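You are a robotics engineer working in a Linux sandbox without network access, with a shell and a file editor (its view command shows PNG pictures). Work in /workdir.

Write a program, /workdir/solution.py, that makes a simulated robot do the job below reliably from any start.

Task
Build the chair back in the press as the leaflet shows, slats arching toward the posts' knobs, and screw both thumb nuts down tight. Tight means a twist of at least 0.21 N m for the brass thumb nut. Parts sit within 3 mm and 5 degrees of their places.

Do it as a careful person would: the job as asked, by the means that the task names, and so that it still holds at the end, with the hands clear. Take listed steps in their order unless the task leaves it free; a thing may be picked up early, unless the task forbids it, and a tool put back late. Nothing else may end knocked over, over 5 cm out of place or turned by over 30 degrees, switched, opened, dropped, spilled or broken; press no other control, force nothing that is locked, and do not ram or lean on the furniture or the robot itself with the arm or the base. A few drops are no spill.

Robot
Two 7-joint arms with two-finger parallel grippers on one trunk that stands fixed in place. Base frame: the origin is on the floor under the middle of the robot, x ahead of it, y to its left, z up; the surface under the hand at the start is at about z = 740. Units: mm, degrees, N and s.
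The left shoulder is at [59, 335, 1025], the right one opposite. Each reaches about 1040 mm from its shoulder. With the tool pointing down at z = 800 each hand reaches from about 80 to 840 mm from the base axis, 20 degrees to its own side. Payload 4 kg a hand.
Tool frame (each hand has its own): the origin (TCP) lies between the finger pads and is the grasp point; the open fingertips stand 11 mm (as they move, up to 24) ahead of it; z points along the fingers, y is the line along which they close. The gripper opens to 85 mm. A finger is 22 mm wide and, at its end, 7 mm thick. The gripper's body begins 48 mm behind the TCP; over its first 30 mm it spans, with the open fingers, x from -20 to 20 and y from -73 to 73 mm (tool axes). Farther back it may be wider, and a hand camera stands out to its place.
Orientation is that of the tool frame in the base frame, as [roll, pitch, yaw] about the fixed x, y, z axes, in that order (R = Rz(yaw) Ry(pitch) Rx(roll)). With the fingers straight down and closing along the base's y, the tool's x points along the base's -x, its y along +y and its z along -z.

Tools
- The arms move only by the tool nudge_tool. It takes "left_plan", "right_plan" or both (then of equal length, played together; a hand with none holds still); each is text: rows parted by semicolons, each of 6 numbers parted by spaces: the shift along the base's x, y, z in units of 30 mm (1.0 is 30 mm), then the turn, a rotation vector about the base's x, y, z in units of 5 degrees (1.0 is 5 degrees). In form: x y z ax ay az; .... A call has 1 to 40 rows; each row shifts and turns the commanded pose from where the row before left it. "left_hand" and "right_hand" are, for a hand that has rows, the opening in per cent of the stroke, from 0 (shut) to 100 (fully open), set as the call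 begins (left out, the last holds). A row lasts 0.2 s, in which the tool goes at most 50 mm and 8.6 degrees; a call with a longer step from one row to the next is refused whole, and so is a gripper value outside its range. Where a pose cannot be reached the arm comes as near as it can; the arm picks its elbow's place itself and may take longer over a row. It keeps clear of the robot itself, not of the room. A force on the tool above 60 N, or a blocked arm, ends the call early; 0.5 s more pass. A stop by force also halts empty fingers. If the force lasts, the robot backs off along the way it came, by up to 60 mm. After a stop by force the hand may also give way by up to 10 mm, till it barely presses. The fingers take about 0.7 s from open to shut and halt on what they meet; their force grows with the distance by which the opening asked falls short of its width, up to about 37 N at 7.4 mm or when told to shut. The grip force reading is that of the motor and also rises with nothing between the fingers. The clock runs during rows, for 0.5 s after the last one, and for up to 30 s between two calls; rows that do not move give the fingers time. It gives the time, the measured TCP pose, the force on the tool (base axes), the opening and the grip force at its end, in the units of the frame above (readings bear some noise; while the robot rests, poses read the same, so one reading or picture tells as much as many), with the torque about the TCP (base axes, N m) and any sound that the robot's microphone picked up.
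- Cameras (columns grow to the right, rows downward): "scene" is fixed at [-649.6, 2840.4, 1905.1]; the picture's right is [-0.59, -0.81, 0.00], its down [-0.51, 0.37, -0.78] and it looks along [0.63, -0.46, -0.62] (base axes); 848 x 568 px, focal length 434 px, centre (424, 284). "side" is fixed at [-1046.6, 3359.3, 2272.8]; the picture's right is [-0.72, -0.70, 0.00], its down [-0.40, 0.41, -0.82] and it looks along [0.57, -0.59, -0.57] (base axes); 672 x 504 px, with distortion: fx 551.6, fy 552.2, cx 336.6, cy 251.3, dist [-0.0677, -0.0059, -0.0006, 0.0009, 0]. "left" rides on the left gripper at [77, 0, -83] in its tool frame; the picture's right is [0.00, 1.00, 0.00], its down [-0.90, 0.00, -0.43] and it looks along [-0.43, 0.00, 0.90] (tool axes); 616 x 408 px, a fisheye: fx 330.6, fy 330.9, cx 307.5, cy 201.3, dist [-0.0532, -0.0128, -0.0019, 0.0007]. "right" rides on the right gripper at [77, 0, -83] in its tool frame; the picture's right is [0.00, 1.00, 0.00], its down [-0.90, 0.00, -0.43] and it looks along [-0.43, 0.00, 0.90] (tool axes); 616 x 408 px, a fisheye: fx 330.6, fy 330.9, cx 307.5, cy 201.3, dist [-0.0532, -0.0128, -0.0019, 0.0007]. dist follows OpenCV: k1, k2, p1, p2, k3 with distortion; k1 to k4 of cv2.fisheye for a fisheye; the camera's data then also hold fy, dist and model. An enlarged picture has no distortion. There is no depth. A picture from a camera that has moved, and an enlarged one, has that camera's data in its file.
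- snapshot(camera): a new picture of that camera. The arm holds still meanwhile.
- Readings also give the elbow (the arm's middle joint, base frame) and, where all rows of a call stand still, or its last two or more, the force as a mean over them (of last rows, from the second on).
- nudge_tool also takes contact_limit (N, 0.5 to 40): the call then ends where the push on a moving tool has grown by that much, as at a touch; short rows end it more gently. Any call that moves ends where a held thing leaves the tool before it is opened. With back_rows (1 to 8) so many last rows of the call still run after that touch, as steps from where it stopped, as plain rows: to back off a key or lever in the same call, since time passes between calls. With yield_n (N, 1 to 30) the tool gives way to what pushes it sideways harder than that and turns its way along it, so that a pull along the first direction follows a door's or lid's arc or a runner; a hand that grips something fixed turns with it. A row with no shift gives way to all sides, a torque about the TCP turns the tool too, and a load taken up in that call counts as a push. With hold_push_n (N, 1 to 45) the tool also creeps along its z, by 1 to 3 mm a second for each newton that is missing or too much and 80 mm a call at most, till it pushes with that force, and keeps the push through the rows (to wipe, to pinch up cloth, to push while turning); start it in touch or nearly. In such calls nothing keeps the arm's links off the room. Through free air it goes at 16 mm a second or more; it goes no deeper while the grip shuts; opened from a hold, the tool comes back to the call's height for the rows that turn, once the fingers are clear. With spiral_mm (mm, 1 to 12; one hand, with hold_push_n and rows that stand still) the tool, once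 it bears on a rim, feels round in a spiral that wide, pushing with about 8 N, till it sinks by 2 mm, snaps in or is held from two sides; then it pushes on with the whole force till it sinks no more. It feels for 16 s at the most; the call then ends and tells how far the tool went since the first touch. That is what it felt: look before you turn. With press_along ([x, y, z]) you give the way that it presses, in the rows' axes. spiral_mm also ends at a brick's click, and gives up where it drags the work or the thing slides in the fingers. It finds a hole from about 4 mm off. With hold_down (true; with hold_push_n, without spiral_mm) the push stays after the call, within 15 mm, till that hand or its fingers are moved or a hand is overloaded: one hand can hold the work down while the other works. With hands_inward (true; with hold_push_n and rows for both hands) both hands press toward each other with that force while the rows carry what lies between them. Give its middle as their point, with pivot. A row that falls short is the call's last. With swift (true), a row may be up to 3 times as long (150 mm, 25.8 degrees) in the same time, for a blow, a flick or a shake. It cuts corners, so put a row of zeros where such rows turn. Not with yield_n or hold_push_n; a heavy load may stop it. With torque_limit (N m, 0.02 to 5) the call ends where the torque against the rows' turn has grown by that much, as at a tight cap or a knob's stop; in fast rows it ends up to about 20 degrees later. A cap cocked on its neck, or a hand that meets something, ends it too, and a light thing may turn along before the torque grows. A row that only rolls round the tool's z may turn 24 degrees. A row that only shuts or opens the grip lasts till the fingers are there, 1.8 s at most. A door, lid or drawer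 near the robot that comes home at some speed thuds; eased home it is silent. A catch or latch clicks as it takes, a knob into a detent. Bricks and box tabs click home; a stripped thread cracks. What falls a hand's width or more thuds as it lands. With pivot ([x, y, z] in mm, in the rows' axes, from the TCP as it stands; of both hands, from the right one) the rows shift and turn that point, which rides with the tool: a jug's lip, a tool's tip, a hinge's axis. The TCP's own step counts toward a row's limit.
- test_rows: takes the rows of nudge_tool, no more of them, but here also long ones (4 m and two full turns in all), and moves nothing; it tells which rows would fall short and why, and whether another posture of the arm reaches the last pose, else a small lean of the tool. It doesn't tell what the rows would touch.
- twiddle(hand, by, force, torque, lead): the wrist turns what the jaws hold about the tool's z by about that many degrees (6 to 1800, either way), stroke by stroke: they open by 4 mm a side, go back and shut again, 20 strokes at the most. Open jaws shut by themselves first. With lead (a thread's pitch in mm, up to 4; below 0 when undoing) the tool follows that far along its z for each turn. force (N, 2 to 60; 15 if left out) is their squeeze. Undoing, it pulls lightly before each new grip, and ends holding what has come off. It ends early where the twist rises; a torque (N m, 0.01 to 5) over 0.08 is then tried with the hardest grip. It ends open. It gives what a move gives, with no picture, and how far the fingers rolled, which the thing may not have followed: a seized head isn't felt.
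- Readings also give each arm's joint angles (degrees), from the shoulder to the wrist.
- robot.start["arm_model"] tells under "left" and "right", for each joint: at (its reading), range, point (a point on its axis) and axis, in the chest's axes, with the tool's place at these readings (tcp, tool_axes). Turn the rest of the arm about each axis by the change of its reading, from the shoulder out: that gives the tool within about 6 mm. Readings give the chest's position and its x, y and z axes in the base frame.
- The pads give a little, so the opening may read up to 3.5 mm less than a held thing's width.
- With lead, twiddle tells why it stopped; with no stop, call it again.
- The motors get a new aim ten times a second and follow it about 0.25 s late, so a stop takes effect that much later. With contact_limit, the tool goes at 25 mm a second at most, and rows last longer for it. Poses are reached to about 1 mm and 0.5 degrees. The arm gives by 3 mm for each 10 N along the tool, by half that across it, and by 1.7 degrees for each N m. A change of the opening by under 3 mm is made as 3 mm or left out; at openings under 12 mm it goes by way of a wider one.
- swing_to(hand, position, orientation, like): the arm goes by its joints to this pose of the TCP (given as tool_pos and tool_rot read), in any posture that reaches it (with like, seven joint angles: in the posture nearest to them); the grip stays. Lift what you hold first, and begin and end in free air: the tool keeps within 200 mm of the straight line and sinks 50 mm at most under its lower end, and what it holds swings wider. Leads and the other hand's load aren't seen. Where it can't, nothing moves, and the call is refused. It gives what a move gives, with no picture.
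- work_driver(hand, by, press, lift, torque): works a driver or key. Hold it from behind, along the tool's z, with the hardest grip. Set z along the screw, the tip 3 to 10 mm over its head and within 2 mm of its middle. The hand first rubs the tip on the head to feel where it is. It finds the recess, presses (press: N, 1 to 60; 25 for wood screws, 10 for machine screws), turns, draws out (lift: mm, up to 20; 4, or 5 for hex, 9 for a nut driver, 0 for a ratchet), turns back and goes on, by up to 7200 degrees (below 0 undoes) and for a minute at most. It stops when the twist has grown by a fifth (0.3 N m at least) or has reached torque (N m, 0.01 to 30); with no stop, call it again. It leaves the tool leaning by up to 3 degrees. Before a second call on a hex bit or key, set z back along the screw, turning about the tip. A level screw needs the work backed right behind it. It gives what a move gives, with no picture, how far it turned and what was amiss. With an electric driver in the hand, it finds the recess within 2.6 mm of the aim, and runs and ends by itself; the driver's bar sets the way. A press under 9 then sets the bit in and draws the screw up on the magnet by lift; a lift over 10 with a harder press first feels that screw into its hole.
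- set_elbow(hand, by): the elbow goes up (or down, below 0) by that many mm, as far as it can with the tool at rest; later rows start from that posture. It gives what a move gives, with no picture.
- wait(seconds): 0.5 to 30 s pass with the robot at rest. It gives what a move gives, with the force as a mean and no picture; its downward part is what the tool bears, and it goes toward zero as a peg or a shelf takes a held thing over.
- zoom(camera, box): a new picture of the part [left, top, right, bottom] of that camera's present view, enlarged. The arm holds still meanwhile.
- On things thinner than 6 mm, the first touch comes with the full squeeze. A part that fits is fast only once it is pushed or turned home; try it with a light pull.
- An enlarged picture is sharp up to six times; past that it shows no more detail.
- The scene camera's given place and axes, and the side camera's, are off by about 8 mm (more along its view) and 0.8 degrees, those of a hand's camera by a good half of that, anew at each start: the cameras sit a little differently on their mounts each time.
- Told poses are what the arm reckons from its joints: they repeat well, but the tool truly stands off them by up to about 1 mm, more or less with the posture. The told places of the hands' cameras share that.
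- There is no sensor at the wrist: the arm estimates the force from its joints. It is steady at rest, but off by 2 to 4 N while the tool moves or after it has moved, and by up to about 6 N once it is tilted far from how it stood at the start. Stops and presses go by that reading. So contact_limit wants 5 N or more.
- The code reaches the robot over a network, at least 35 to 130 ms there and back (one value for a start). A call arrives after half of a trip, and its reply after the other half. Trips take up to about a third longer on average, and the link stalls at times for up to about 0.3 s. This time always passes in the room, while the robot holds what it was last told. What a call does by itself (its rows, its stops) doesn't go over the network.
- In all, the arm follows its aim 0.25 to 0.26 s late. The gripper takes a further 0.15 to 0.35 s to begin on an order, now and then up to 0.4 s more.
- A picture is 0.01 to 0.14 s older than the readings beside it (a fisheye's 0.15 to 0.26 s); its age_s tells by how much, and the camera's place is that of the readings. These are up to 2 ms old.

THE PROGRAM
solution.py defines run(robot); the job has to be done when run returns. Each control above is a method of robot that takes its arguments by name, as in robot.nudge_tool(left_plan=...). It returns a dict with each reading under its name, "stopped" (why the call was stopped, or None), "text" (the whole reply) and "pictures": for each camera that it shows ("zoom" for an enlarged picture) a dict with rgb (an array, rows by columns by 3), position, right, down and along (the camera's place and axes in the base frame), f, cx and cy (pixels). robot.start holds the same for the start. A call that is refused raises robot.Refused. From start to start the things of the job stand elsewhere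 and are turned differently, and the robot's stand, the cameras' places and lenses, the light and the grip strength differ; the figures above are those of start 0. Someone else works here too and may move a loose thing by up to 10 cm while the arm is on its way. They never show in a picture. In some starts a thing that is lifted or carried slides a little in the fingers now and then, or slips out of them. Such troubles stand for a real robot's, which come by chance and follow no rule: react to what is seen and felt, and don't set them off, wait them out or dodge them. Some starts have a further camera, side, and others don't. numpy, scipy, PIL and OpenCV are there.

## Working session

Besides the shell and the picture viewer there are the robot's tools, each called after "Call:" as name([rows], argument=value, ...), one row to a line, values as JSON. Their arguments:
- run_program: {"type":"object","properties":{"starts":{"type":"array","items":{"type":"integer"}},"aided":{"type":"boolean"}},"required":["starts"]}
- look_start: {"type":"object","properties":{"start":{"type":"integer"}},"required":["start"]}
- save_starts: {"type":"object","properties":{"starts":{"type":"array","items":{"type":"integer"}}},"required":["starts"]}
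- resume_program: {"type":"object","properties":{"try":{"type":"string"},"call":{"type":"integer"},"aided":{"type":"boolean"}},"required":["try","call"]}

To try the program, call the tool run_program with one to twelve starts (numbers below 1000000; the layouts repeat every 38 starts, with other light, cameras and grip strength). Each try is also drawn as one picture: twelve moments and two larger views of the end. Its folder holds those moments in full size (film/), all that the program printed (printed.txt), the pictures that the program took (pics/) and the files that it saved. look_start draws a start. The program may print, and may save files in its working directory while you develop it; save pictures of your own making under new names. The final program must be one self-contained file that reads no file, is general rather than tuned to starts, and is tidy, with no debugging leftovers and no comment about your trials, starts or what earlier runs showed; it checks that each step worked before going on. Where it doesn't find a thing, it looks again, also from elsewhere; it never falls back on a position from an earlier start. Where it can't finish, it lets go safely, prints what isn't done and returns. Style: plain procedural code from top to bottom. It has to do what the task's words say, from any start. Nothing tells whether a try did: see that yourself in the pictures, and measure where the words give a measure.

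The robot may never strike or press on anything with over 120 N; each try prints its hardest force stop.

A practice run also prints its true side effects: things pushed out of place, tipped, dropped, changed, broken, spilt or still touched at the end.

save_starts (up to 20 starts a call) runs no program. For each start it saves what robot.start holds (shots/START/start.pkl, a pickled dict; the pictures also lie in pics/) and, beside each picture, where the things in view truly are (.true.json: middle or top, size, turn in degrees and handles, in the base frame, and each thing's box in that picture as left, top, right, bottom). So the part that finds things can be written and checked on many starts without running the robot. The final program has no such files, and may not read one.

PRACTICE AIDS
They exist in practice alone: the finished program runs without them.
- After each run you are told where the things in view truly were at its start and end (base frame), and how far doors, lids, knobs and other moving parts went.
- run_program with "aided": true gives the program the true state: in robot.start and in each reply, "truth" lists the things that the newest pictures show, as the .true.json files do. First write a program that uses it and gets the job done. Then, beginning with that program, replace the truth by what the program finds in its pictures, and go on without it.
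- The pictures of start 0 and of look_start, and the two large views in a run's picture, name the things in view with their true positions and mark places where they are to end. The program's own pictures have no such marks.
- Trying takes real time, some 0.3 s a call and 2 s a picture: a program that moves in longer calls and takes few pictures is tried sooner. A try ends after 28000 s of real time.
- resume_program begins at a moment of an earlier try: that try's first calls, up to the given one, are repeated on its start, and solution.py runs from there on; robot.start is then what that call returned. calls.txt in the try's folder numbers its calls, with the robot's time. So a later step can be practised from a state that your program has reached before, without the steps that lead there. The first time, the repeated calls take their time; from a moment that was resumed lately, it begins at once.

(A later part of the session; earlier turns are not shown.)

```bash
cd /workdir && cat src/c_fit.py src/d_look.py
```

```text
# ---------------------------------------------------------------- fitting shapes to pictures

MOUNT_ERROR = {"left": np.zeros(6), "right": np.zeros(6)}


def camera_of(shot, error=None):
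    """The true pose of the camera that took a picture: x to the right, y down, z along its view."""
    error = MOUNT_ERROR[shot["hand"]] if error is None else error
    return shot["told"] @ frame(error[:3], error[3:])


def project(shot, points, error=None):
    local = apply(inv(camera_of(shot, error)), points)
    if shot.get("model") != "fisheye":
        return local[..., :2] / np.maximum(local[..., 2:], 1.0) * shot["f"] + (shot["cx"], shot["cy"])
    radius = np.maximum(np.hypot(local[..., 0], local[..., 1]), 1e-9)
    angle = np.minimum(np.arctan2(radius, local[..., 2]), 1.5)
    bent = angle * np.polyval(np.r_[shot["dist"][::-1], 1.0], angle ** 2)
    return local[..., :2] * (bent / radius)[..., None] * (shot["f"], shot["fy"]) + (shot["cx"], shot["cy"])


def in_picture(shot, points):
    pixels, ahead = project(shot, points), unit(apply(inv(camera_of(shot)), points))[..., 2]
    return ((pixels > 3) & (pixels < np.array(shot["size"]) - 4)).all(axis=-1) & (ahead > 0.55)


def hidden(points, eye, things):
    """Which of the points cannot be seen from the eye for the things (shape, pose) in between."""
    out = np.zeros(len(points), bool)
    starts = points + 3.0 * unit(eye - points)
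    for part, pose in things:
        back = inv(pose)
        start, end = apply(back, starts), apply(back, eye)
        for planes in part["planes"]:
            near = start @ planes[:, :3].T + planes[:, 3] + 0.05
            far = end @ planes[:, :3].T + planes[:, 3] + 0.05
            cross = near / np.where(np.abs(near - far) < 1e-9, 1e-9, near - far)
            enter = np.where(near > 0, np.where(far > 0, 2.0, cross), 0.0).max(axis=1)
            leave = np.where((near <= 0) & (far > 0), cross, 1.0).min(axis=1)
            out |= enter < leave
    return out


def behind(points, eye, balls):
    """Which of the points lie behind any of the balls (x, y, z, radius), seen from the eye."""
    ahead = unit(points - eye) @ (balls[:, :3] - eye).T
    passed = ((balls[:, :3] - eye) ** 2).sum(axis=1) - ahead ** 2 < balls[:, 3] ** 2
    return (passed & (ahead > 0) & (ahead < np.linalg.norm(points - eye, axis=1)[:, None])).any(axis=1)


def visible_edges(part, pose, shot, others):
    """Indices of the part's edge samples that should show in the picture, and how plainly each should."""
    eye = camera_of(shot)[:3, 3]
    view = unit(apply(inv(pose), eye) - part["points"])
    one, two = (view * part["one"]).sum(axis=1), (view * part["two"]).sum(axis=1)
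    outline = (one > 0) != (two > 0)
    crease = part["sharp"] & (np.minimum(one, two) > 0.12)
    index = np.flatnonzero((outline | crease) & (np.abs((view * part["along"]).sum(axis=1)) < 0.995))
    points = apply(pose, part["points"][index])
    clear = in_picture(shot, points) & ~behind(points, eye, shot["arms"])
    index = index[clear][~hidden(points[clear], eye, [(part, pose)] + list(others))]
    return index, np.select([outline[index], one[index] == two[index]], [1.0, 0.5], 0.15)


def edge_profiles(part, pose, shot, others, reach):
    """How much the picture looks like an edge at offsets (mm) across each visible edge sample."""
    index, plain = visible_edges(part, pose, shot, others)
    if len(index) < 3:
        return None
    points = apply(pose, part["points"][index])
    pixels = project(shot, points)
    along = unit(project(shot, points + 0.3 * part["along"][index] @ pose[:3, :3].T) - pixels)
    across = along[:, ::-1] * (1, -1)
    ray = points - camera_of(shot)[:3, 3]
    aside = unit(np.cross(ray, part["along"][index] @ pose[:3, :3].T))
    scale = np.abs(((project(shot, points + aside) - pixels) * across).sum(axis=1))
    pitch = max(0.7 / np.median(scale), reach / 60)
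    offsets = np.arange(-np.ceil(reach / pitch) - 4, np.ceil(reach / pitch) + 5) * pitch
    line = pixels[:, None] + across[:, None] * (offsets[None] * scale[:, None])[..., None]
    colour = 0.0
    for slide in (-1.2, -0.6, 0.0, 0.6, 1.2):
        spot = (line + along[:, None] * np.maximum(1.0, 0.5 * scale)[:, None, None] * slide).astype(np.float32)
        colour = colour + cv2.remap(shot["tone"], spot[..., 0], spot[..., 1], cv2.INTER_LINEAR,
                                    borderMode=cv2.BORDER_REPLICATE) / 5
    slope = np.linalg.norm(gaussian_filter1d(colour, 1.2, axis=1, order=1), axis=2)
    peak = (slope[:, 1:-1] > slope[:, :-2]) & (slope[:, 1:-1] >= slope[:, 2:])
    rows, columns = np.nonzero(peak)
    before, here, after = (slope[rows, columns + k] for k in range(3))
    where = offsets[columns + 1] + pitch * 0.5 * (before - after) / (before - 2 * here + after)
    strength = here ** 2 / (here ** 2 + 0.03 ** 2)
    keep = strength > 0.05
    return {"shot": shot, "local": part["points"][index], "pixels": pixels, "across": across / scale[:, None],
            "rows": rows[keep], "where": where[keep], "strength": strength[keep], "pitch": pitch, "plain": plain}


def offsets_of(profile, pose, error=None):
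    """How far (mm) each sample would move across its edge with the part at this pose."""
    moved = project(profile["shot"], apply(pose, profile["local"]), error) - profile["pixels"]
    return (moved * profile["across"]).sum(axis=1)


def pull_of(profile, offsets, width):
    """For each sample, the way to the best edge near its offset and how much that edge counts."""
    away = profile["where"] - offsets[profile["rows"]]
    weight = profile["strength"] * np.exp(-0.5 * (away / max(width, 0.8 * profile["pitch"])) ** 2)
    order = np.argsort(weight)
    way, best = np.zeros(len(offsets)), np.zeros(len(offsets))
    way[profile["rows"][order]], best[profile["rows"][order]] = away[order], weight[order]
    return way, best


def scan(profiles, slopes, steps, width):
    """The edge support at each of many small steps of the pose."""
    support = np.zeros(len(steps))
    for profile, slope in zip(profiles, slopes):
        cell = max(width, profile["pitch"]) / 2
        half = int(np.abs(profile["where"]).max(initial=1.0) / cell) + 6
        table = np.zeros((len(slope), 2 * half + 1), np.float32)
        for k in range(-4, 5):
            column = np.round(profile["where"] / cell).astype(int) + k
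            value = profile["strength"] * np.exp(-0.125 * (column - profile["where"] / cell) ** 2)
            np.maximum.at(table, (profile["rows"], column + half), value)
        some = np.arange(0, len(slope), 1 + len(slope) // 400)
        column = np.clip(np.round(slope[some] @ steps.T / cell).astype(int) + half, 0, 2 * half)
        support += table[some[:, None], column].sum(axis=0) * len(slope) / len(some)
    return support


def fit(part, pose, shots, free, others=(), scanned=3):
    """Fit a part's pose to pictures; gives the pose, how sure it is (0 to 1) and the evidence in all.

    `free` holds the ways in which the pose may be off: rows of shift and turn in base axes, each
    as long as the largest error expected. The first `scanned` of them are searched through. The
    first two are shifts, and it is sure only if the edges that fix either of them were found."""
    free = np.array(free, float)
    total = np.zeros(len(free))
    for width in (None, 0.6, 0.35, 0.2):
        reach = 2.5
        if width is None:
            corners = part["points"]
            spans = np.array([np.linalg.norm(apply(nudged(pose, way), corners) - apply(pose, corners), axis=1).max()
                              for way in free[:scanned]])
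            reach = max(reach, size(spans))
        profiles = [p for p in (edge_profiles(part, pose, shot, others, reach) for shot in shots) if p]
        if not profiles:
            return pose, 0.0, -np.inf
        slopes = [np.array([offsets_of(p, nudged(pose, 0.01 * way)) * 100 for way in free]).T for p in profiles]
        step = np.zeros(len(free))
        if width is None:
            width = max(0.5, float(spans.prod() / 1200) ** (1 / scanned))
            axes = [np.linspace(-1, 1, 2 * int(np.ceil(span / width)) + 1) for span in spans]
            steps = np.zeros((int(np.prod([len(a) for a in axes])), len(free)))
            steps[:, :scanned] = np.array(np.meshgrid(*axes)).reshape(scanned, -1).T
            support = scan(profiles, slopes, steps, width)
            step = steps[np.argmax(support * (1 - 0.03 * (steps ** 2).sum(axis=1)))]
        for _ in range(6):
            pulls = [pull_of(p, slope @ step, width) for p, slope in zip(profiles, slopes)]
            way, weight = np.hstack([w for w, _ in pulls]), np.hstack([w for _, w in pulls])
            slope = np.vstack(slopes)
            step = step + np.linalg.solve(slope.T @ (slope * weight[:, None]) + 2 * np.eye(len(free)),
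                                          slope.T @ (way * weight) - 2 * (total + step))
        pose, total = nudged(pose, step @ free), total + step
    found = np.hstack([pull_of(p, slope @ step, 0.5)[1] for p, slope in zip(profiles, slopes)])
    plain = np.hstack([p["plain"] for p in profiles])
    fixing = np.vstack(slopes)[:, :2] / np.linalg.norm(free[:2, :3], axis=1) * np.sqrt(plain)[:, None]
    shares = np.linalg.solve(fixing.T @ fixing + 2 * np.eye(2), fixing.T @ (fixing * found[:, None]) + np.eye(2))
    return pose, float(np.linalg.eigvals(shares).real.min()), float((found - 0.35) @ plain)
# ---------------------------------------------------------------- taking pictures

LENS = {}      # for each hand, its camera's data and that camera's pose in the tool's frame


def arms_in_view(hand, pose):
    """Balls that cover what a hand's camera may see of the robot with the tool at the pose."""
    balls = hand_balls(opening(hand))
    balls = balls[(balls[:, 2] > -95) & (balls[:, 0] < 50)]
    other = OTHER[hand]
    centres, radii = arm_balls(other, joints(other), opening(other), NOTHING)
    return np.vstack([np.c_[apply(pose, balls[:, :3]), balls[:, 3]], np.c_[centres[0], radii]])


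def as_shot(picture, hand):
    told = shift(*picture["position"])
    told[:3, :3] = Rotation.from_matrix(np.array([picture["right"], picture["down"], picture["along"]]).T).as_matrix()
    tone = np.log(cv2.GaussianBlur(picture["rgb"].astype(np.float32), (0, 0), 0.6) + 25.0)
    return dict(picture, hand=hand, told=told, tone=tone, size=tone.shape[1::-1], tool=tool(hand),
                arms=arms_in_view(hand, tool(hand)))


def planned_shot(hand, pose=None):
    """Without its pixels, the picture that a hand's camera would take with the tool here or at the pose."""
    pose = tool(hand) if pose is None else pose
    return dict(LENS[hand], told=pose @ LENS[hand]["mount"], arms=arms_in_view(hand, pose))


def snapshot(hand):
    return as_shot(call("snapshot", camera=hand)["pictures"][hand], hand)


def enlarge(hand, points, margin=8.0):
    """Enlarged pictures of those of the points that are in view, with a margin (mm) round them."""
    whole = planned_shot(hand)
    points = points[in_picture(whole, points)]
    if not len(points):
        return []
    pixels = project(whole, points)
    spans, middle = np.ptp(pixels, axis=0), (pixels.min(axis=0) + pixels.max(axis=0)) / 2
    if spans.max() > 300:
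        side = (pixels > middle)[:, np.argmax(spans)]
        return enlarge(hand, points[side], margin) + enlarge(hand, points[~side], margin)
    nearest = np.linalg.norm(points - whole["told"][:3, 3], axis=1).min()
    half = np.clip(spans.max() / 2 + margin * whole["f"] / nearest, 45, min(whole["size"]) / 2 - 2)
    middle = np.clip(middle, half, np.array(whole["size"]) - 1 - half)
    reply = call("zoom", camera=hand, box=[int(v) for v in np.r_[middle - half, middle + half]])
    return [as_shot(reply["pictures"]["zoom"], hand)]


def in_sight(hand, part, pose, others, tool_pose=None):
    """The points of a part's edges that a hand's camera sees with the tool here or at the given pose."""
    return apply(pose, part["points"][visible_edges(part, pose, planned_shot(hand, tool_pose), others)[0]])


def view_cost(hand, poses, points, toward, distance):
    """How poorly tool poses show the points, seen from about that distance on the side `toward`."""
    cameras = poses @ LENS[hand]["mount"]
    local = np.einsum("nji,nkj->nki", cameras[:, :3, :3], points[None] - cameras[:, None, :3, 3])
    radius = np.maximum(np.hypot(local[..., 0], local[..., 1]), 1e-6)
    off = np.degrees(np.arctan2(radius, local[..., 2])) / radius
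    side, down = np.abs(local[..., 0] * off), local[..., 1] * off
    fingers = np.minimum(down - 3, np.maximum(side - 11, down - 26))
    outside = np.maximum(np.maximum(side - 44, -down - 28), np.maximum(fingers, 0)).max(axis=1)
    away = cameras[:, :3, 3] - points.mean(axis=0)
    angle = np.degrees(np.arccos(np.clip(unit(away) @ unit(toward), -1, 1)))
    return outside + 20 * np.maximum(0, poses[:, 2, 2] + 0.25) + (angle / 16) ** 2 + (np.log(np.linalg.norm(away, axis=1) / distance) / 0.28) ** 2


def viewpoint(hand, points, toward, distance, blocks, others):
    """The best posture for looking at the points, clear of the other arm in the given postures, or None."""
    here, (low, high) = joints(hand), limits(hand)
    usual = CHANCE.normal((0, 25, 0, 95, 0, 55, 0), (50, 25, 40, 30, 50, 35, 90), (2500, 7))
    angles = np.vstack([here, CHANCE.normal(here, 25, (1500, 7)), usual])
    for spread in (16, 11, 8, 5, 3, 0):
        angles = np.clip(angles, low + 2, high - 2)
        cost = view_cost(hand, chain(hand, angles)[2], points, toward, distance)
        cost += np.abs(angles - here).max(axis=1) / 60 + (np.abs(angles - here).max(axis=1) > 0.5) * 0.4
        order = np.argsort(cost)[:250]
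        angles, cost = angles[order], cost[order]
        cost += np.maximum(0, 30 - room(hand, angles, 85, NOTHING, blocks, [])) / 2
        cost += np.maximum(0, 45 - apart(hand, angles, 85, NOTHING, others)) / 3
        cost += np.maximum(0, 1 - slack(hand, angles) / 20) ** 2
        best = angles[np.argsort(cost)[:30]]
        angles = np.vstack([best, CHANCE.normal(np.repeat(best, 40, axis=0), spread)])
    return best[0] if room(hand, best[0], 85, NOTHING, blocks, others)[0] > 15 else None
```

```bash
cd /workdir && cat src/e_parts.py src/f_find.py
```

```text
# ---------------------------------------------------------------- the parts, each in its own frame

TABLE = 740.0
RUNG_HOLES, SLAT_SLOTS = (-167.0, -107.0, -47.0), (18.3, 78.3, 138.3)      # along a post, from its middle
CRADLES, RODS, ROD_TOP = (-115.0, 130.0), (-240.0, 240.0), 248.0            # on the press, from its middle


def block(x0, x1, y0, y1, z0, z1):
    return shift((x0 + x1) / 2, (y0 + y1) / 2, (z0 + z1) / 2), np.array([x1 - x0, y1 - y0, z1 - z0]) / 2


def holds(point, headings, width, pitches, depths, cost=0.0, liked=15):
    """Grasps (tool pose, width, cost) round a point, which the fingertips pass by one of the depths."""
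    return [(aim(point, heading, pitch) @ shift(x=5 * np.sin(np.radians(pitch)), z=depth - fingertip(width)), width,
             cost + ((pitch - liked) / 45) ** 2 + (depths[0] - depth) / 8)
            for heading in headings for pitch in pitches for depth in depths]


def part(solids, marks, grasps, turns=(0,), flips=(0,), spacing=1.5):
    """A part's shape with the blocks and balls that cover it, its grasps and the turns that leave it alike."""
    out = shape(solids, marks, spacing)
    out["blocks"] = [block(*np.c_[points.min(axis=0), points.max(axis=0)].ravel()) for points in solids]
    low, high = np.vstack(solids).min(axis=0), np.vstack(solids).max(axis=0)
    cells = np.ceil((high - low) / max(min(high - low), 14) - 0.2).clip(1).astype(int)
    out["balls"] = np.array([[*(low + (np.array(cell) + 0.5) * (high - low) / cells), size((high - low) / cells) / 2.3]
                             for cell in np.ndindex(*cells)])
    out["grasps"], out["alike"] = grasps, np.array([turn(z=z) @ turn(x=x) for z in turns for x in flips])
    return out


def make_press():
    solids = [box(-39.5, 39.5, -269.5, 269.5, 0, 19.6)]
    for y in CRADLES:
        solids.append(box(-25, 25, y - 13.8, y + 13.8, 19.6, 28))
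        solids += [np.array([[side * x, y + end, z] for end in (-13.8, 13.8)
                             for x, z in ((14.35, 28), (25, 28), (25, 55), (17.35, 55), (14.35, 52))]) for side in (1, -1)]
    for y, side in ((-214.3, -1), (200.8, 1)):
        solids.append(np.array([[x, y + side * out, z] for x in (-15, 15)
                                for out, z in ((0, 19.6), (14, 19.6), (14, 50), (3.4, 50), (0, 46.6))]))
    solids += [lathe([(4, 26), (4, ROD_TOP - 1.2), (2.8, ROD_TOP)], 0, y) for y in RODS]
    return part(solids, (), [], spacing=2.0)


def make_post():
    body = np.array([[x + way * inset, a * y, b * z] for x, way in ((-207, 1), (173, -1))
                     for inset, y, z in ((0, 14, 9), (3.5, 9, 14)) for a in (1, -1) for b in (1, -1)])
    knob = lathe([(6.2, 177.3), (11, 184.6), (11.5, 191.5), (8, 200.5), (3, 206.5)])[:, ::-1]
    marks = [ring(r, z, x) for x in RUNG_HOLES for r, z in ((5, 12.4), (6.6, 14))]
    marks += [rectangle(13.1 + out, 3.1 + out, 12.4 + out, x) for x in SLAT_SLOTS for out in (0, 1.6)]
    grasps = [(side @ pose, width, cost) for side in (np.eye(4), turn(x=180)) for x in (-12, -50, 25)
              for pose, width, cost in holds((x, 0, 0), (0, 180), 28, range(-30, 71, 10), (11, 7), abs(x + 12) / 30)]
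    return part([body, knob], marks, grasps, spacing=2.0)


def make_rung():
    half = [(4.0, 69), (4.75, 68.2), (4.76, 55), (5.7, 35), (6.35, 15)]
    grasps = holds((0, 0, 55), (0,), 10.5, range(-55, 66, 10), (12, 5), liked=5)
    return part([lathe(half + [(6.5, 0)] + [(r, -z) for r, z in half])], (), grasps, range(0, 360, 15), (0, 180))


def make_slat():
    body = np.array([[x, y, 53 * z] for z in np.linspace(-1, 1, 13) for y in (-3, 3)
                     for x in (-12.5, 12.5 + 12.6 * np.cos(z * np.pi / 2))])
    tenons = [np.vstack([rectangle(12.4, 3, 53 * end), rectangle(12.4, 3, 68.2 * end), rectangle(11.6, 2.2, 69 * end)])
              for end in (1, -1)]
    grasps = holds((0, 0, 54), (0, 180), 6, range(-30, 61, 10), (12,), liked=5)
    grasps += holds((0, 0, 62), (90, -90), 25, range(-55, 66, 10), (6, 4), cost=1.0)
    return part([body] + tenons, (), grasps, flips=(0, 180))


def make_saddle():
    solids = [box(-14, 14, -25, 25, 0, 12), box(-14, 14, 14.5, 25, -12, 0), box(-14, 14, -25, -14.5, -12, 0)]
    grasps = holds((0, 0, 2), (0,), 50, range(-20, 61, 10), (10, 6))
    grasps += holds((0, 0, 9), (90,), 28, range(-20, 61, 10), (6, 3), cost=0.5)
    return part(solids, (), grasps, (0, 180))


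def make_bar():
    grasps = [grasp for x in (0, -40, 40)
              for grasp in holds((x, 0, 0), (0,), 30, range(-30, 71, 10), (7, 4, 1), abs(x) / 25)]
    return part([box(-260, 260, -15, 15, -10, 10)], [ring(5, 10, x) for x in RODS], grasps, (0, 180), (0, 180), 2.0)


def make_washer():
    grasps = holds((0, 0, 0), (0,), 24, range(-30, 66, 10), (5,), liked=35)
    return part([lathe([(12, -1.5), (12, 1.5)])], [ring(4.5, 1.5)], grasps, range(0, 360, 15), (0, 180), 1.0)


def make_nut():
    grasps = holds((0, 0, 1), (15,), 31, range(-30, 66, 10), (6, 3), liked=25)
    return part([lathe([(16, -7.5), (16, 7.5)], sides=12)], [ring(4.3, 7.5)], grasps, range(0, 360, 30), spacing=1.0)


def make_leaflet():
    """A card that leans back on an easel, from the middle of its foot."""
    lean = turn(y=26)
    out = part([np.vstack([apply(lean, box(0, 1, -210, 210, 0, 300)), rectangle(70, 210, 0, 75)])], (), [], spacing=6.0)
    pose, half = block(-4, 140, -214, 214, -10, 305)
    return dict(out, blocks=[(lean @ pose, half)])


def make_fingers():
    """The outlines that a hand's camera sees on the wide open fingers, in the tool's frame."""
    lines = [np.array([[x, 42.75, z] for x, z in ((-11, -26.3), (11, -26.3), (11, 9.2), (9, 11.2), (-9, 11.2), (-11, 9.2))]),
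             np.array([[11, y, z] for y, z in ((44.3, -26.3), (49.4, -26.3), (49.4, 8), (44.3, 8))]),
             np.array([[x, y, -26.3] for x, y in ((11, 42.75), (-11, 42.75), (-11, 44.3), (11, 44.3))])]
    return shape([], lines + [line[::-1] * (1, -1, 1) for line in lines], 1.5)


PARTS = {"fingers": make_fingers(), "press": make_press(), "post": make_post(), "rung": make_rung(), "slat": make_slat(),
         "saddle": make_saddle(), "bar": make_bar(), "washer": make_washer(), "nut": make_nut(), "leaflet": make_leaflet(),
         "rack": part([np.vstack([box(-62.5, 62.5, -80, 80, 0, 20), rectangle(60.5, 78, 22)])], (), [], spacing=2.0),
         "rest": part([box(-60, 60, -30, 30, 0, 3), box(-41, -29, -22, 22, 3, 15), box(29, 41, -22, 22, 3, 15)],
                      (), [], (0, 180))}
# ---------------------------------------------------------------- spotting things on the table

CELL = 2.5
PALE, RUDDY = np.float32([1.6, 0, -1]), np.float32([3, -2.4, -0.6])      # mixes of tones in which things stand out
OUTLINES = {      # half sizes, the heights of the lower and the upper rim, the mix, the step in yaw
    "press": (39.5, 269.5, (0, 19.6), RUDDY, 1.0), "rack": (62.5, 80, (0, 22), RUDDY, 4.0),
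    "bar": (260, 15, (0, 20), PALE, 1.0), "post": (190, 14, (4, 24), PALE, 1.25),
    "rest": (60, 30, (0, 3), PALE, 5.0), "saddle": (14, 25, (4, 24), RUDDY, 10.0),
    "nut": (15.8, 15.8, (0, 15), PALE, 180.0), "leaflet": (0, 210, (0, 0), np.float32([0.3, 0.3, 0.3]), 1.0)}


def covered(shot, grid, solids):
    """Which cells of a level grid lie behind any of the solids (point sets)."""
    eye, mask = camera_of(shot)[:3, 3], np.zeros(grid.shape[:2], np.uint8)
    for points in solids:
        drop = eye[2] - points[:, 2:]
        if drop.max() > 5:
            cast = eye + (points - eye) * (eye[2] - grid[0, 0, 2]) / np.maximum(drop, 5)
            cells = np.clip((cast - grid[0, 0])[:, 1::-1] / CELL, -20000, 20000).round().astype(np.int32)
            cv2.fillConvexPoly(mask, cv2.convexHull(cells), 1)
    return mask > 0


def rim_maps(kind, shots, low, high, known):
    """For 24 directions, how much each place looks like the rim of a thing whose side faces that way."""
    heights, mix = OUTLINES[kind][2:4]
    xs, ys = (np.arange(a, b, CELL) for a, b in zip(low, high))
    level = np.stack(np.meshgrid(xs, ys, [TABLE], indexing="ij"), axis=-1)[:, :, 0]
    ways = ring(1, 0)[:, :2].astype(np.float32)
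    total, weight = np.full((24, len(xs), len(ys)), 0.03, np.float32), np.full((24, len(xs), len(ys)), 0.1, np.float32)
    solids = [apply(pose, points) for part, pose in known for points in part["solids"]]
    corners = unit([p for p in itertools.product((-1, 0, 1), repeat=3) if any(p)])
    for shot in shots:
        toward = (camera_of(shot)[:3, 3] - level).astype(np.float32)
        sharpness = np.minimum(1, 2e-3 * shot["f"] ** 2 * toward[..., 2] * 450 / np.linalg.norm(toward, axis=2) ** 3)
        views = []
        for grid in (level + (0, 0, z) for z in heights):
            pixels = project(shot, grid).astype(np.float32)
            view = cv2.remap(shot["tone"] @ mix, pixels[..., 0], pixels[..., 1], cv2.INTER_LINEAR)
            slope = np.stack(np.gradient(cv2.GaussianBlur(view, (0, 0), 0.8)), axis=-1)
            blind = covered(shot, grid, solids + [ball[:3] + (ball[3] + 2) * corners for ball in shot["arms"]])
            views.append((slope, (slope ** 2).sum(axis=2), sharpness * (in_picture(shot, grid) & ~blind)))
        for k, way in enumerate(ways):
            facing = toward[..., :2] @ way > 0
            for (slope, steep, seen), side in zip(views, (facing, ~facing)):
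                fall = np.maximum(0, -(slope @ way)) ** 2
                total[k] += seen * side * fall / (3 * steep - 2 * fall + 0.035 ** 2)
                weight[k] += seen * side
    return total / weight


def spot(kind, shots, low, high, known, count):
    """The likeliest places (score, pose) of a thing of this kind on the table between two corners."""
    half_x, half_y, _, _, step = OUTLINES[kind]
    maps = rim_maps(kind, shots, low, high, known)
    if kind == "nut":
        sides = [[(half_x * p[:2], 15 * (6 * side + k)) for k, p in enumerate(ring(1, 0)[6 * side:6 * side + 6])]
                 for side in range(4)]
    elif kind == "leaflet":
        sides = [[((0, y), 180) for y in np.linspace(-half_y, half_y, 85)]]
    else:
        corners = rectangle(half_x, half_y, 0)[:, :2]
        sides = [[(a + (b - a) * share, 90 * side) for share in np.linspace(0.2 / n ** 0.5, 1 - 0.2 / n ** 0.5, n)]
                 for side, (a, b) in enumerate(zip(np.roll(corners, 1, axis=0), corners))
                 for n in [int(np.clip(size(b - a) / 10, 4, 16))]]
    pad, (rows, columns) = int(np.hypot(half_x, half_y) / CELL) + 2, maps.shape[1:]
    maps = np.pad(maps, ((0, 0), (pad, pad), (pad, pad)), constant_values=0.1)
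    best, yaws = np.zeros((2, rows, columns), np.float32)
    for yaw in np.arange(-90, 90, step):
        spin, score = turn(z=yaw)[:2, :2], 1.0
        for side in sides:
            total = np.zeros((rows, columns), np.float32)
            for point, facing in side:
                row, column = np.round(spin @ point / CELL).astype(int) + pad
                total += maps[round((facing + yaw) / 15) % 24, row:row + rows, column:column + columns]
            score = score * (total / len(side) + 0.05) ** (len(side) ** 0.5 / sum(len(s) ** 0.5 for s in sides))
        yaws[score > best], best = yaw, np.maximum(best, score)
    places = []
    for _ in range(count):
        row, column = np.unravel_index(np.argmax(best), best.shape)
        places.append((float(best[row, column]),
                       shift(low[0] + row * CELL, low[1] + column * CELL, TABLE) @ turn(z=yaws[row, column])))
        cv2.circle(best, (int(column), int(row)), 10, 0.0, -1)
    return places
```

```bash
cd /workdir && cat src/g_plan.py src/h_survey.py
```

```text
# ---------------------------------------------------------------- choosing a grasp

THINGS = {}      # name -> pose of each thing whose place is known; a name begins with the thing's kind
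BACK_OFF, LIFT = 70.0, 50.0


def kind_of(name):
    return name.split()[0]


def part_of(name):
    return PARTS[kind_of(name)]


def things_but(*names):
    return [(part_of(name), pose) for name, pose in THINGS.items() if name not in names]


def blocks_but(*names):
    """What the arms must keep clear of: the room round the press, and all known things but the named ones."""
    press = THINGS["press"]
    fixed = [block(-345, 600, -600, 1500, -120, 1.2), block(-1500, 1500, -700, -486, -700, 1500),
             block(115, 330, 395, 900, 0, 290), block(330, 500, -700, 1500, 0, 1500),
             block(-330, 330, 545, 1300, 0, 330)]
    if "rack" not in THINGS:
        fixed += [block(-400, 200, -500, 600, 0, 160), block(90, 330, -420, 120, 0, 290)]
    out = [(press @ pose, half) for pose, half in fixed] + [block(-260, -110, -90, 90, 0, 2200)]
    return out + [(place @ pose, half) for thing, place in things_but(*names) for pose, half in thing["blocks"]]


def hand_room(poses, width, blocks):
    balls = hand_balls(width)
    return room_for(carried(poses, balls), balls[:, 3], blocks)


def pick_path(pose, lift=LIFT):
    return [pose @ shift(z=-BACK_OFF), pose, shift(z=lift) @ pose]


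def place_path(pose, drop):
    return [shift(z=drop) @ pose, pose, pose @ shift(z=-BACK_OFF)]


def rough_costs(hand, name, poses, height, width, blocks, part_pose):
    """For tool poses at a part, a quick cost (infinite where the hand won't fit) and the opening to come with."""
    cost, wide = np.full(len(poses), np.inf), np.zeros(len(poses))
    reach = np.array([stretch(hand, p) for p in (poses, shift(z=height) @ poses, poses @ shift(z=-BACK_OFF))])
    index = np.flatnonzero((reach.min(axis=0) > 262) & (reach.max(axis=0) < 729) & (poses[:, 2, 2] < -0.2))
    if len(index):
        index = index[hand_room(poses[index], width, blocks) > 0]
    own = [(part_pose @ pose, half) for pose, half in part_of(name)["blocks"]]
    for extra in (6, 10, 16):
        if not len(index):
            break
        ways = [poses[index] @ shift(z=-back) for back in (0, 12, 25, 45)]
        spare = np.min([hand_room(way, width + extra, blocks) for way in ways], axis=0)
        index = index[(spare > 0) & (hand_room(poses[index], width + extra, own) > -1)]
        cost[index], wide[index] = (16 - extra) / 5, width + extra
    across = np.maximum(0, poses[:, 1, 3] * -SIDE[hand] - 60) / 200
    return cost + across + np.maximum(0, reach.max(axis=0) - 660) / 25 + np.maximum(0, 340 - reach.min(axis=0)) / 40, wide


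def facing(hand, poses):
    """A small cost for tool poses whose camera is not on the side away from the shoulder."""
    away = unit((poses[:, :3, 3] - chain(hand, np.zeros(7))[0][0, 1]) * (1, 1, 0))
    return 0.5 * (1 - (unit(poses[:, :3, 0] * (1, 1, 0)) * away).sum(axis=1))


def choose_grasp(name, goal, drop):
    """The best way to take a thing from where it is and to lower it by `drop` to its goal, or None."""
    thing, blocks, options = part_of(name), blocks_but(name), []
    for hand in HANDS:
        for grasp, width, cost in thing["grasps"]:
            picks, places = THINGS[name] @ thing["alike"] @ grasp, goal @ thing["alike"] @ grasp
            pick_cost, pick_wide = rough_costs(hand, name, picks, LIFT, width, blocks, THINGS[name])
            if not np.isfinite(pick_cost.min()):
                continue
            place_cost, place_wide = rough_costs(hand, name, places, drop, width, blocks, goal)
            if np.isfinite(place_cost.min()):
                options.append((cost + pick_cost.min() + place_cost.min(), cost, hand, grasp, width,
                                (picks, pick_cost, pick_wide, pick_path, LIFT),
                                (places, place_cost, place_wide, place_path, drop)))
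    best = {"cost": np.inf}
    for count, (rough, cost, hand, grasp, width, *ends) in enumerate(sorted(options, key=lambda option: option[0])):
        if rough + 1.0 > best["cost"] or (count > 12 and "hand" in best):
            break
        chosen = []
        for poses, costs, wides, path, height in ends:
            order = [k for k in np.argsort(costs + facing(hand, poses))[:5] if np.isfinite(costs[k])]
            tried = [(costs[k] + best_track(hand, path(poses[k], height), wides[k], blocks)[0], k) for k in order]
            extra, k = min(tried)
            cost += extra
            chosen += [poses[k], wides[k]]
        if cost < best["cost"]:
            pick, pick_width, place, place_width = chosen
            best = {"cost": cost, "name": name, "hand": hand, "width": width, "held": inv(grasp), "pick": pick,
                    "pick width": pick_width, "goal": place @ inv(grasp), "place width": place_width}
    return best if "hand" in best else None


# ---------------------------------------------------------------- bringing the hands into place


def look_at(hand, points, toward, distance, others=()):
    """Bring a free hand's camera to bear on the points, out of the other arm's way; tells whether it got there."""
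    blocks = blocks_but()
    goal = viewpoint(hand, points, np.array(toward, float), distance, blocks, [joints(OTHER[hand]), *others])
    if goal is None or not travel(hand, goal, blocks):
        return False
    if opening(hand) < 80:
        grip(hand, 85)
    return True


def park(hand):
    return travel(hand, PARKED[hand], blocks_but())


def go(hand, path, width, name):
    """Bring a hand to where a path begins, in a posture from which it can follow it; the other arm makes way."""
    track, other = best_track(hand, path, width, blocks_but(name))[1], OTHER[hand]
    if track is None:
        raise Trouble(f"cannot reach there for the {kind_of(name)}")
    passed = np.vstack([np.linspace(joints(hand), track[0], 8)[1:], track])
    for attempt in range(3):
        if attempt or apart(hand, passed, width, LOAD[hand], [joints(other)]).min() < 25:
            if not park(other) and park(hand):
                park(other)
        if apart(hand, track, width, LOAD[hand], [joints(other)]).min() > 0 and travel(hand, track[0], blocks_but()):
            return track
    raise Trouble(f"found no free way for the {kind_of(name)}")
# ---------------------------------------------------------------- the survey

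WAYS = np.eye(6)
SURE = 0.45      # how sure a fit must be to count
BENCH = (280, -600), (950, 560)
VIEWS = [("left", (-280, 40, 200, 480), (-0.35, -0.1, 1)), ("right", (-300, -40, -260, 260), (-0.1, -0.1, 1)),
         ("right", (-330, 110, -470, -170), (-0.25, 0.25, 1)), ("right", (-40, 150, -450, 0), (-0.2, 0, 1)),
         ("left", (-330, -40, -150, 400), (0, 0.3, 1)), ("left", (-100, 150, 0, 500), (-0.3, 0, 1))]
RIDERS = {f"{kind} {k}": ("rack", shift(x, 55 * (k - 1), 78)) for kind, x in (("rung", -32.8), ("slat", 32.8)) for k in range(3)}
RIDERS.update({f"washer {k}": ("rest", shift(70 * k - 35, 0, 16.5)) for k in range(2)})      # what stands on what
NAMES = ["rack", "bar", "post 0", "post 1", "rest", "saddle 0", "saddle 1", "nut 0", "nut 1", *RIDERS]
LYING = {      # how a thing may lie within its outline
    "rack": [turn(z=0), turn(z=180)], "bar": [shift(z=10)], "rest": [turn(z=0)], "saddle": [shift(z=12)], "nut": [shift(z=7.5)],
    "post": [turn(z=z) @ shift(17, 0, 14) @ turn(x=180) for z in (0, 180)]}


def on_table(spread, angle):
    """The ways in which a thing that stands on something level may be off."""
    return WAYS[[0, 1, 5]] * np.array([[spread], [spread], [angle]])


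def across_view(shot, point, spread):
    """The two shifts that a picture shows well."""
    ray = unit(point - camera_of(shot)[:3, 3])
    aside = unit(np.cross(ray, camera_of(shot)[:3, 1]))
    return np.c_[[aside, np.cross(ray, aside)], np.zeros((2, 3))] * spread


def centre_camera(hand, shots, spread):
    """Find where a camera sits on its mount from pictures of its own open fingers."""
    axes = (shots[0]["tool"] @ LENS[hand]["mount"])[:3, :3].T
    bare = [dict(shot, arms=shot["arms"][:0]) for shot in shots]
    pose = fit(PARTS["fingers"], shots[0]["tool"], bare, np.c_[axes, np.zeros((3, 3))] * np.array(spread)[:, None])[0]
    MOUNT_ERROR[hand][:3] += axes @ (shots[0]["tool"] - pose)[:3, 3]


def calibrate(finger_shots, press_shots):
    """Fit the press's place and both cameras' mounts together; each picture may be off a little by itself."""
    press = THINGS["press"]
    slips = [fit(PARTS["press"], press, [shot], across_view(shot, press[:3, 3], 9), scanned=2)[0] - press
             for shot in press_shots]
    state = np.r_[MOUNT_ERROR["right"], MOUNT_ERROR["left"], np.zeros(3), np.array(slips)[:, :3, 3].ravel()]
    spread = np.r_[np.tile([6, 6, 6, 0.5, 0.5, 0.5], 2), 30, 30, 5, np.full(3 * len(slips), 0.4)]
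    for width in (1.5, 1.0, 0.7, 0.5, 0.4, 0.3):
        normal, pull = np.diag(1 / spread ** 2), -state / spread ** 2
        for k, shot in enumerate(press_shots + finger_shots):
            mount = 6 * HANDS.index(shot["hand"])
            if k < len(slips):
                thing, pose = PARTS["press"], nudged(press, state[12:15] @ on_table(1, 1) + state[15 + 3 * k:][:3] @ WAYS[:3])
                ways = zip([12, 13, 14, *range(15 + 3 * k, 18 + 3 * k)], WAYS[[0, 1, 5, 0, 1, 2]])
            else:
                thing, pose, ways, shot = PARTS["fingers"], shot["tool"], [], dict(shot, arms=shot["arms"][:0])
            profile = edge_profiles(thing, pose, shot, (), 4.0)
            if profile:
                slope = np.zeros((len(profile["local"]), len(state)))
                for column, way in ways:
                    slope[:, column] = offsets_of(profile, nudged(pose, 0.01 * way)) * 100
                for column, way in enumerate(WAYS, mount):
                    slope[:, column] = offsets_of(profile, pose, MOUNT_ERROR[shot["hand"]] + 0.01 * way) * 100
                way, weight = pull_of(profile, np.zeros(len(slope)), width * (1 if k < len(slips) else 0.4))
                normal, pull = normal + slope.T @ (slope * weight[:, None]), pull + slope.T @ (way * weight)
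        state = state + np.linalg.solve(normal, pull)
        MOUNT_ERROR.update(right=state[:6], left=state[6:12])
    THINGS["press"] = nudged(press, state[12:15] @ on_table(1, 1))


def find_press():
    """Find the press, and learn from it and from the fingers how the cameras truly sit."""
    wide, fingers = [], []
    for hand in HANDS:
        shot = as_shot(NOW["robot"].start["pictures"][hand], hand)
        AIM[hand], LENS[hand] = tool(hand), dict(shot, mount=inv(tool(hand)) @ shot["told"])
        centre_camera(hand, [shot], (9, 9, 14))
        points = PARTS["fingers"]["points"]
        close = [zoomed for side in (1, -1) for zoomed in enlarge(hand, apply(tool(hand), points[points[:, 1] * side > 0]), 4)]
        centre_camera(hand, close, (2.5, 2.5, 4))
        wide, fingers = wide + [shot], fingers + close
    THINGS["press"] = spot("press", wide, *BENCH, [], 1)[0][1]
    for _ in range(4):
        guess, close = THINGS["press"], []
        for hand, toward in itertools.product(HANDS, ((-0.5, 0.6, 1), (-0.3, -0.1, 1))):
            half = apply(guess, box(-40, 40, -60 * SIDE[hand], 270 * SIDE[hand], 0, 30))
            if look_at(hand, half, np.multiply(toward, (1, SIDE[hand], 1)), 360):
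                wide.append(snapshot(hand))
                close += enlarge(hand, half)
        score, THINGS["press"] = spot("press", wide, *BENCH, [], 1)[0]
        if close and score > 0.55 and size(gap(guess, THINGS["press"])[:3]) < 25:
            calibrate(fingers, close)
            corners = apply(THINGS["press"], [(45, -480, 0), (280, 180, 0)])[:, :2]
            THINGS["leaflet"] = spot("leaflet", wide, *corners, things_but(), 1)[0][1]
            return
        wide = wide[-4:]
    raise Trouble("did not find the press")


def loaded(name):
    """A thing's shape together with the parts that still ride on it."""
    riders = [(part_of(rider), pose) for rider, (carrier, pose) in RIDERS.items() if carrier == name]
    return joined([(part_of(name), np.eye(4))] + riders)


def riders_of(name):
    return [rider for rider, (carrier, _) in RIDERS.items() if carrier == name]


def note(name, pose):
    THINGS[name] = pose
    THINGS.update({rider: pose @ RIDERS[rider][1] for rider in riders_of(name)})


def forget(name):
    for each in [name] + riders_of(name):
        THINGS.pop(each, None)


def vacant(place):
    """Whether a place lies on the bench and is not taken by anything known."""
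    x, y, _ = apply(inv(THINGS["press"]), place[:3, 3])
    taken = [(at @ pose, half) for thing, at in things_but() for pose, half in thing["blocks"]]
    return -345 < x < 260 and y > -490 and room_for(place[None, None, :3, 3], np.zeros(1), taken)[0] > 8


def dark_holes(pose, shots):
    """How many of a post's six holes show darker than the wood on either side of them."""
    points = apply(pose, [[(x + step, 0, 13.5) for step in (0, -22, 22)] for x in RUNG_HOLES + SLAT_SLOTS])
    dark = np.zeros(len(points), bool)
    for shot in shots:
        seen = in_picture(shot, points).all(axis=1)
        columns, rows = project(shot, points[seen]).round().astype(int).transpose(2, 0, 1)
        tone = shot["tone"][rows, columns].mean(axis=2)
        dark[seen] |= tone[:, 0] < tone[:, 1:].min(axis=1) - 0.3
    return dark.sum()


def recognise(hand, name, place):
    """The pose of a thing whose outline seems to lie at a place, if a closer look bears that out."""
    thing, whole = loaded(name), planned_shot(hand)
    points = np.vstack([apply(place @ way, thing["points"][::7]) for way in LYING[kind_of(name)]])
    if (in_picture(whole, points) & ~behind(points, camera_of(whole)[:3, 3], whole["arms"])).mean() < 0.9:
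        return None
    shots, ways = enlarge(hand, points), on_table(6, min(15, 1.5 * OUTLINES[kind_of(name)][4]))
    fits = [fit(thing, place @ way, shots, ways, things_but()) for way in LYING[kind_of(name)]]
    if kind_of(name) == "post":
        fits = [(pose @ turn(x=180), sure, evidence + 100) if dark_holes(pose @ turn(x=180), shots) > 3 else (pose, sure, evidence)
                for pose, sure, evidence in fits]
    pose, sure, _ = max(fits, key=lambda result: result[2])
    return pose if sure > SURE else None


def search(near=None):
    """Find all things whose places are not known, from one viewpoint after another, first round a given place."""
    views = [(hand, apply(THINGS["press"], box(*area, 0, 0)), toward, 480) for hand, area, toward in VIEWS] * 3
    if near is not None:
        hand = "left" if near[1] > 0 else "right"
        views.insert(0, (hand, box(-110, 110, -110, 110, 0, 0) + (*near[:2], TABLE), (-0.2, 0, 1), 400))
    shots = []
    for count, (hand, points, toward, distance) in enumerate(views):
        missing = [name for name in NAMES if name not in THINGS and name not in RIDERS]
        if not missing:
            return
        if count > len(VIEWS):
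            toward = toward + CHANCE.normal(0, 0.35, 3) * (1, 1, 0)
            park(OTHER[hand])
        if not look_at(hand, points, toward, distance):
            continue
        shots = shots[-2:] + [snapshot(hand)]
        low, high = points.min(axis=0)[:2] - 200, points.max(axis=0)[:2] + 200
        for kind in dict.fromkeys(kind_of(name) for name in missing):
            wanted = [name for name in missing if kind_of(name) == kind]
            if kind not in OUTLINES:
                raise Trouble("DEV no outline")
            if kind in ("rest", "saddle", "nut") and count < len(VIEWS) and not {"bar", "post 0", "post 1"} <= set(THINGS):
                break
            for score, place in spot(kind, shots, low, high, things_but(), len(wanted) + 1):
                pose = recognise(hand, wanted[0], place) if wanted and score > 0.4 and vacant(place) else None
                if pose is not None:
                    note(wanted.pop(0), pose)
    if any(name not in THINGS for name in NAMES):
        raise Trouble("did not find: " + ", ".join(kind_of(name) for name in NAMES if name not in THINGS))
```

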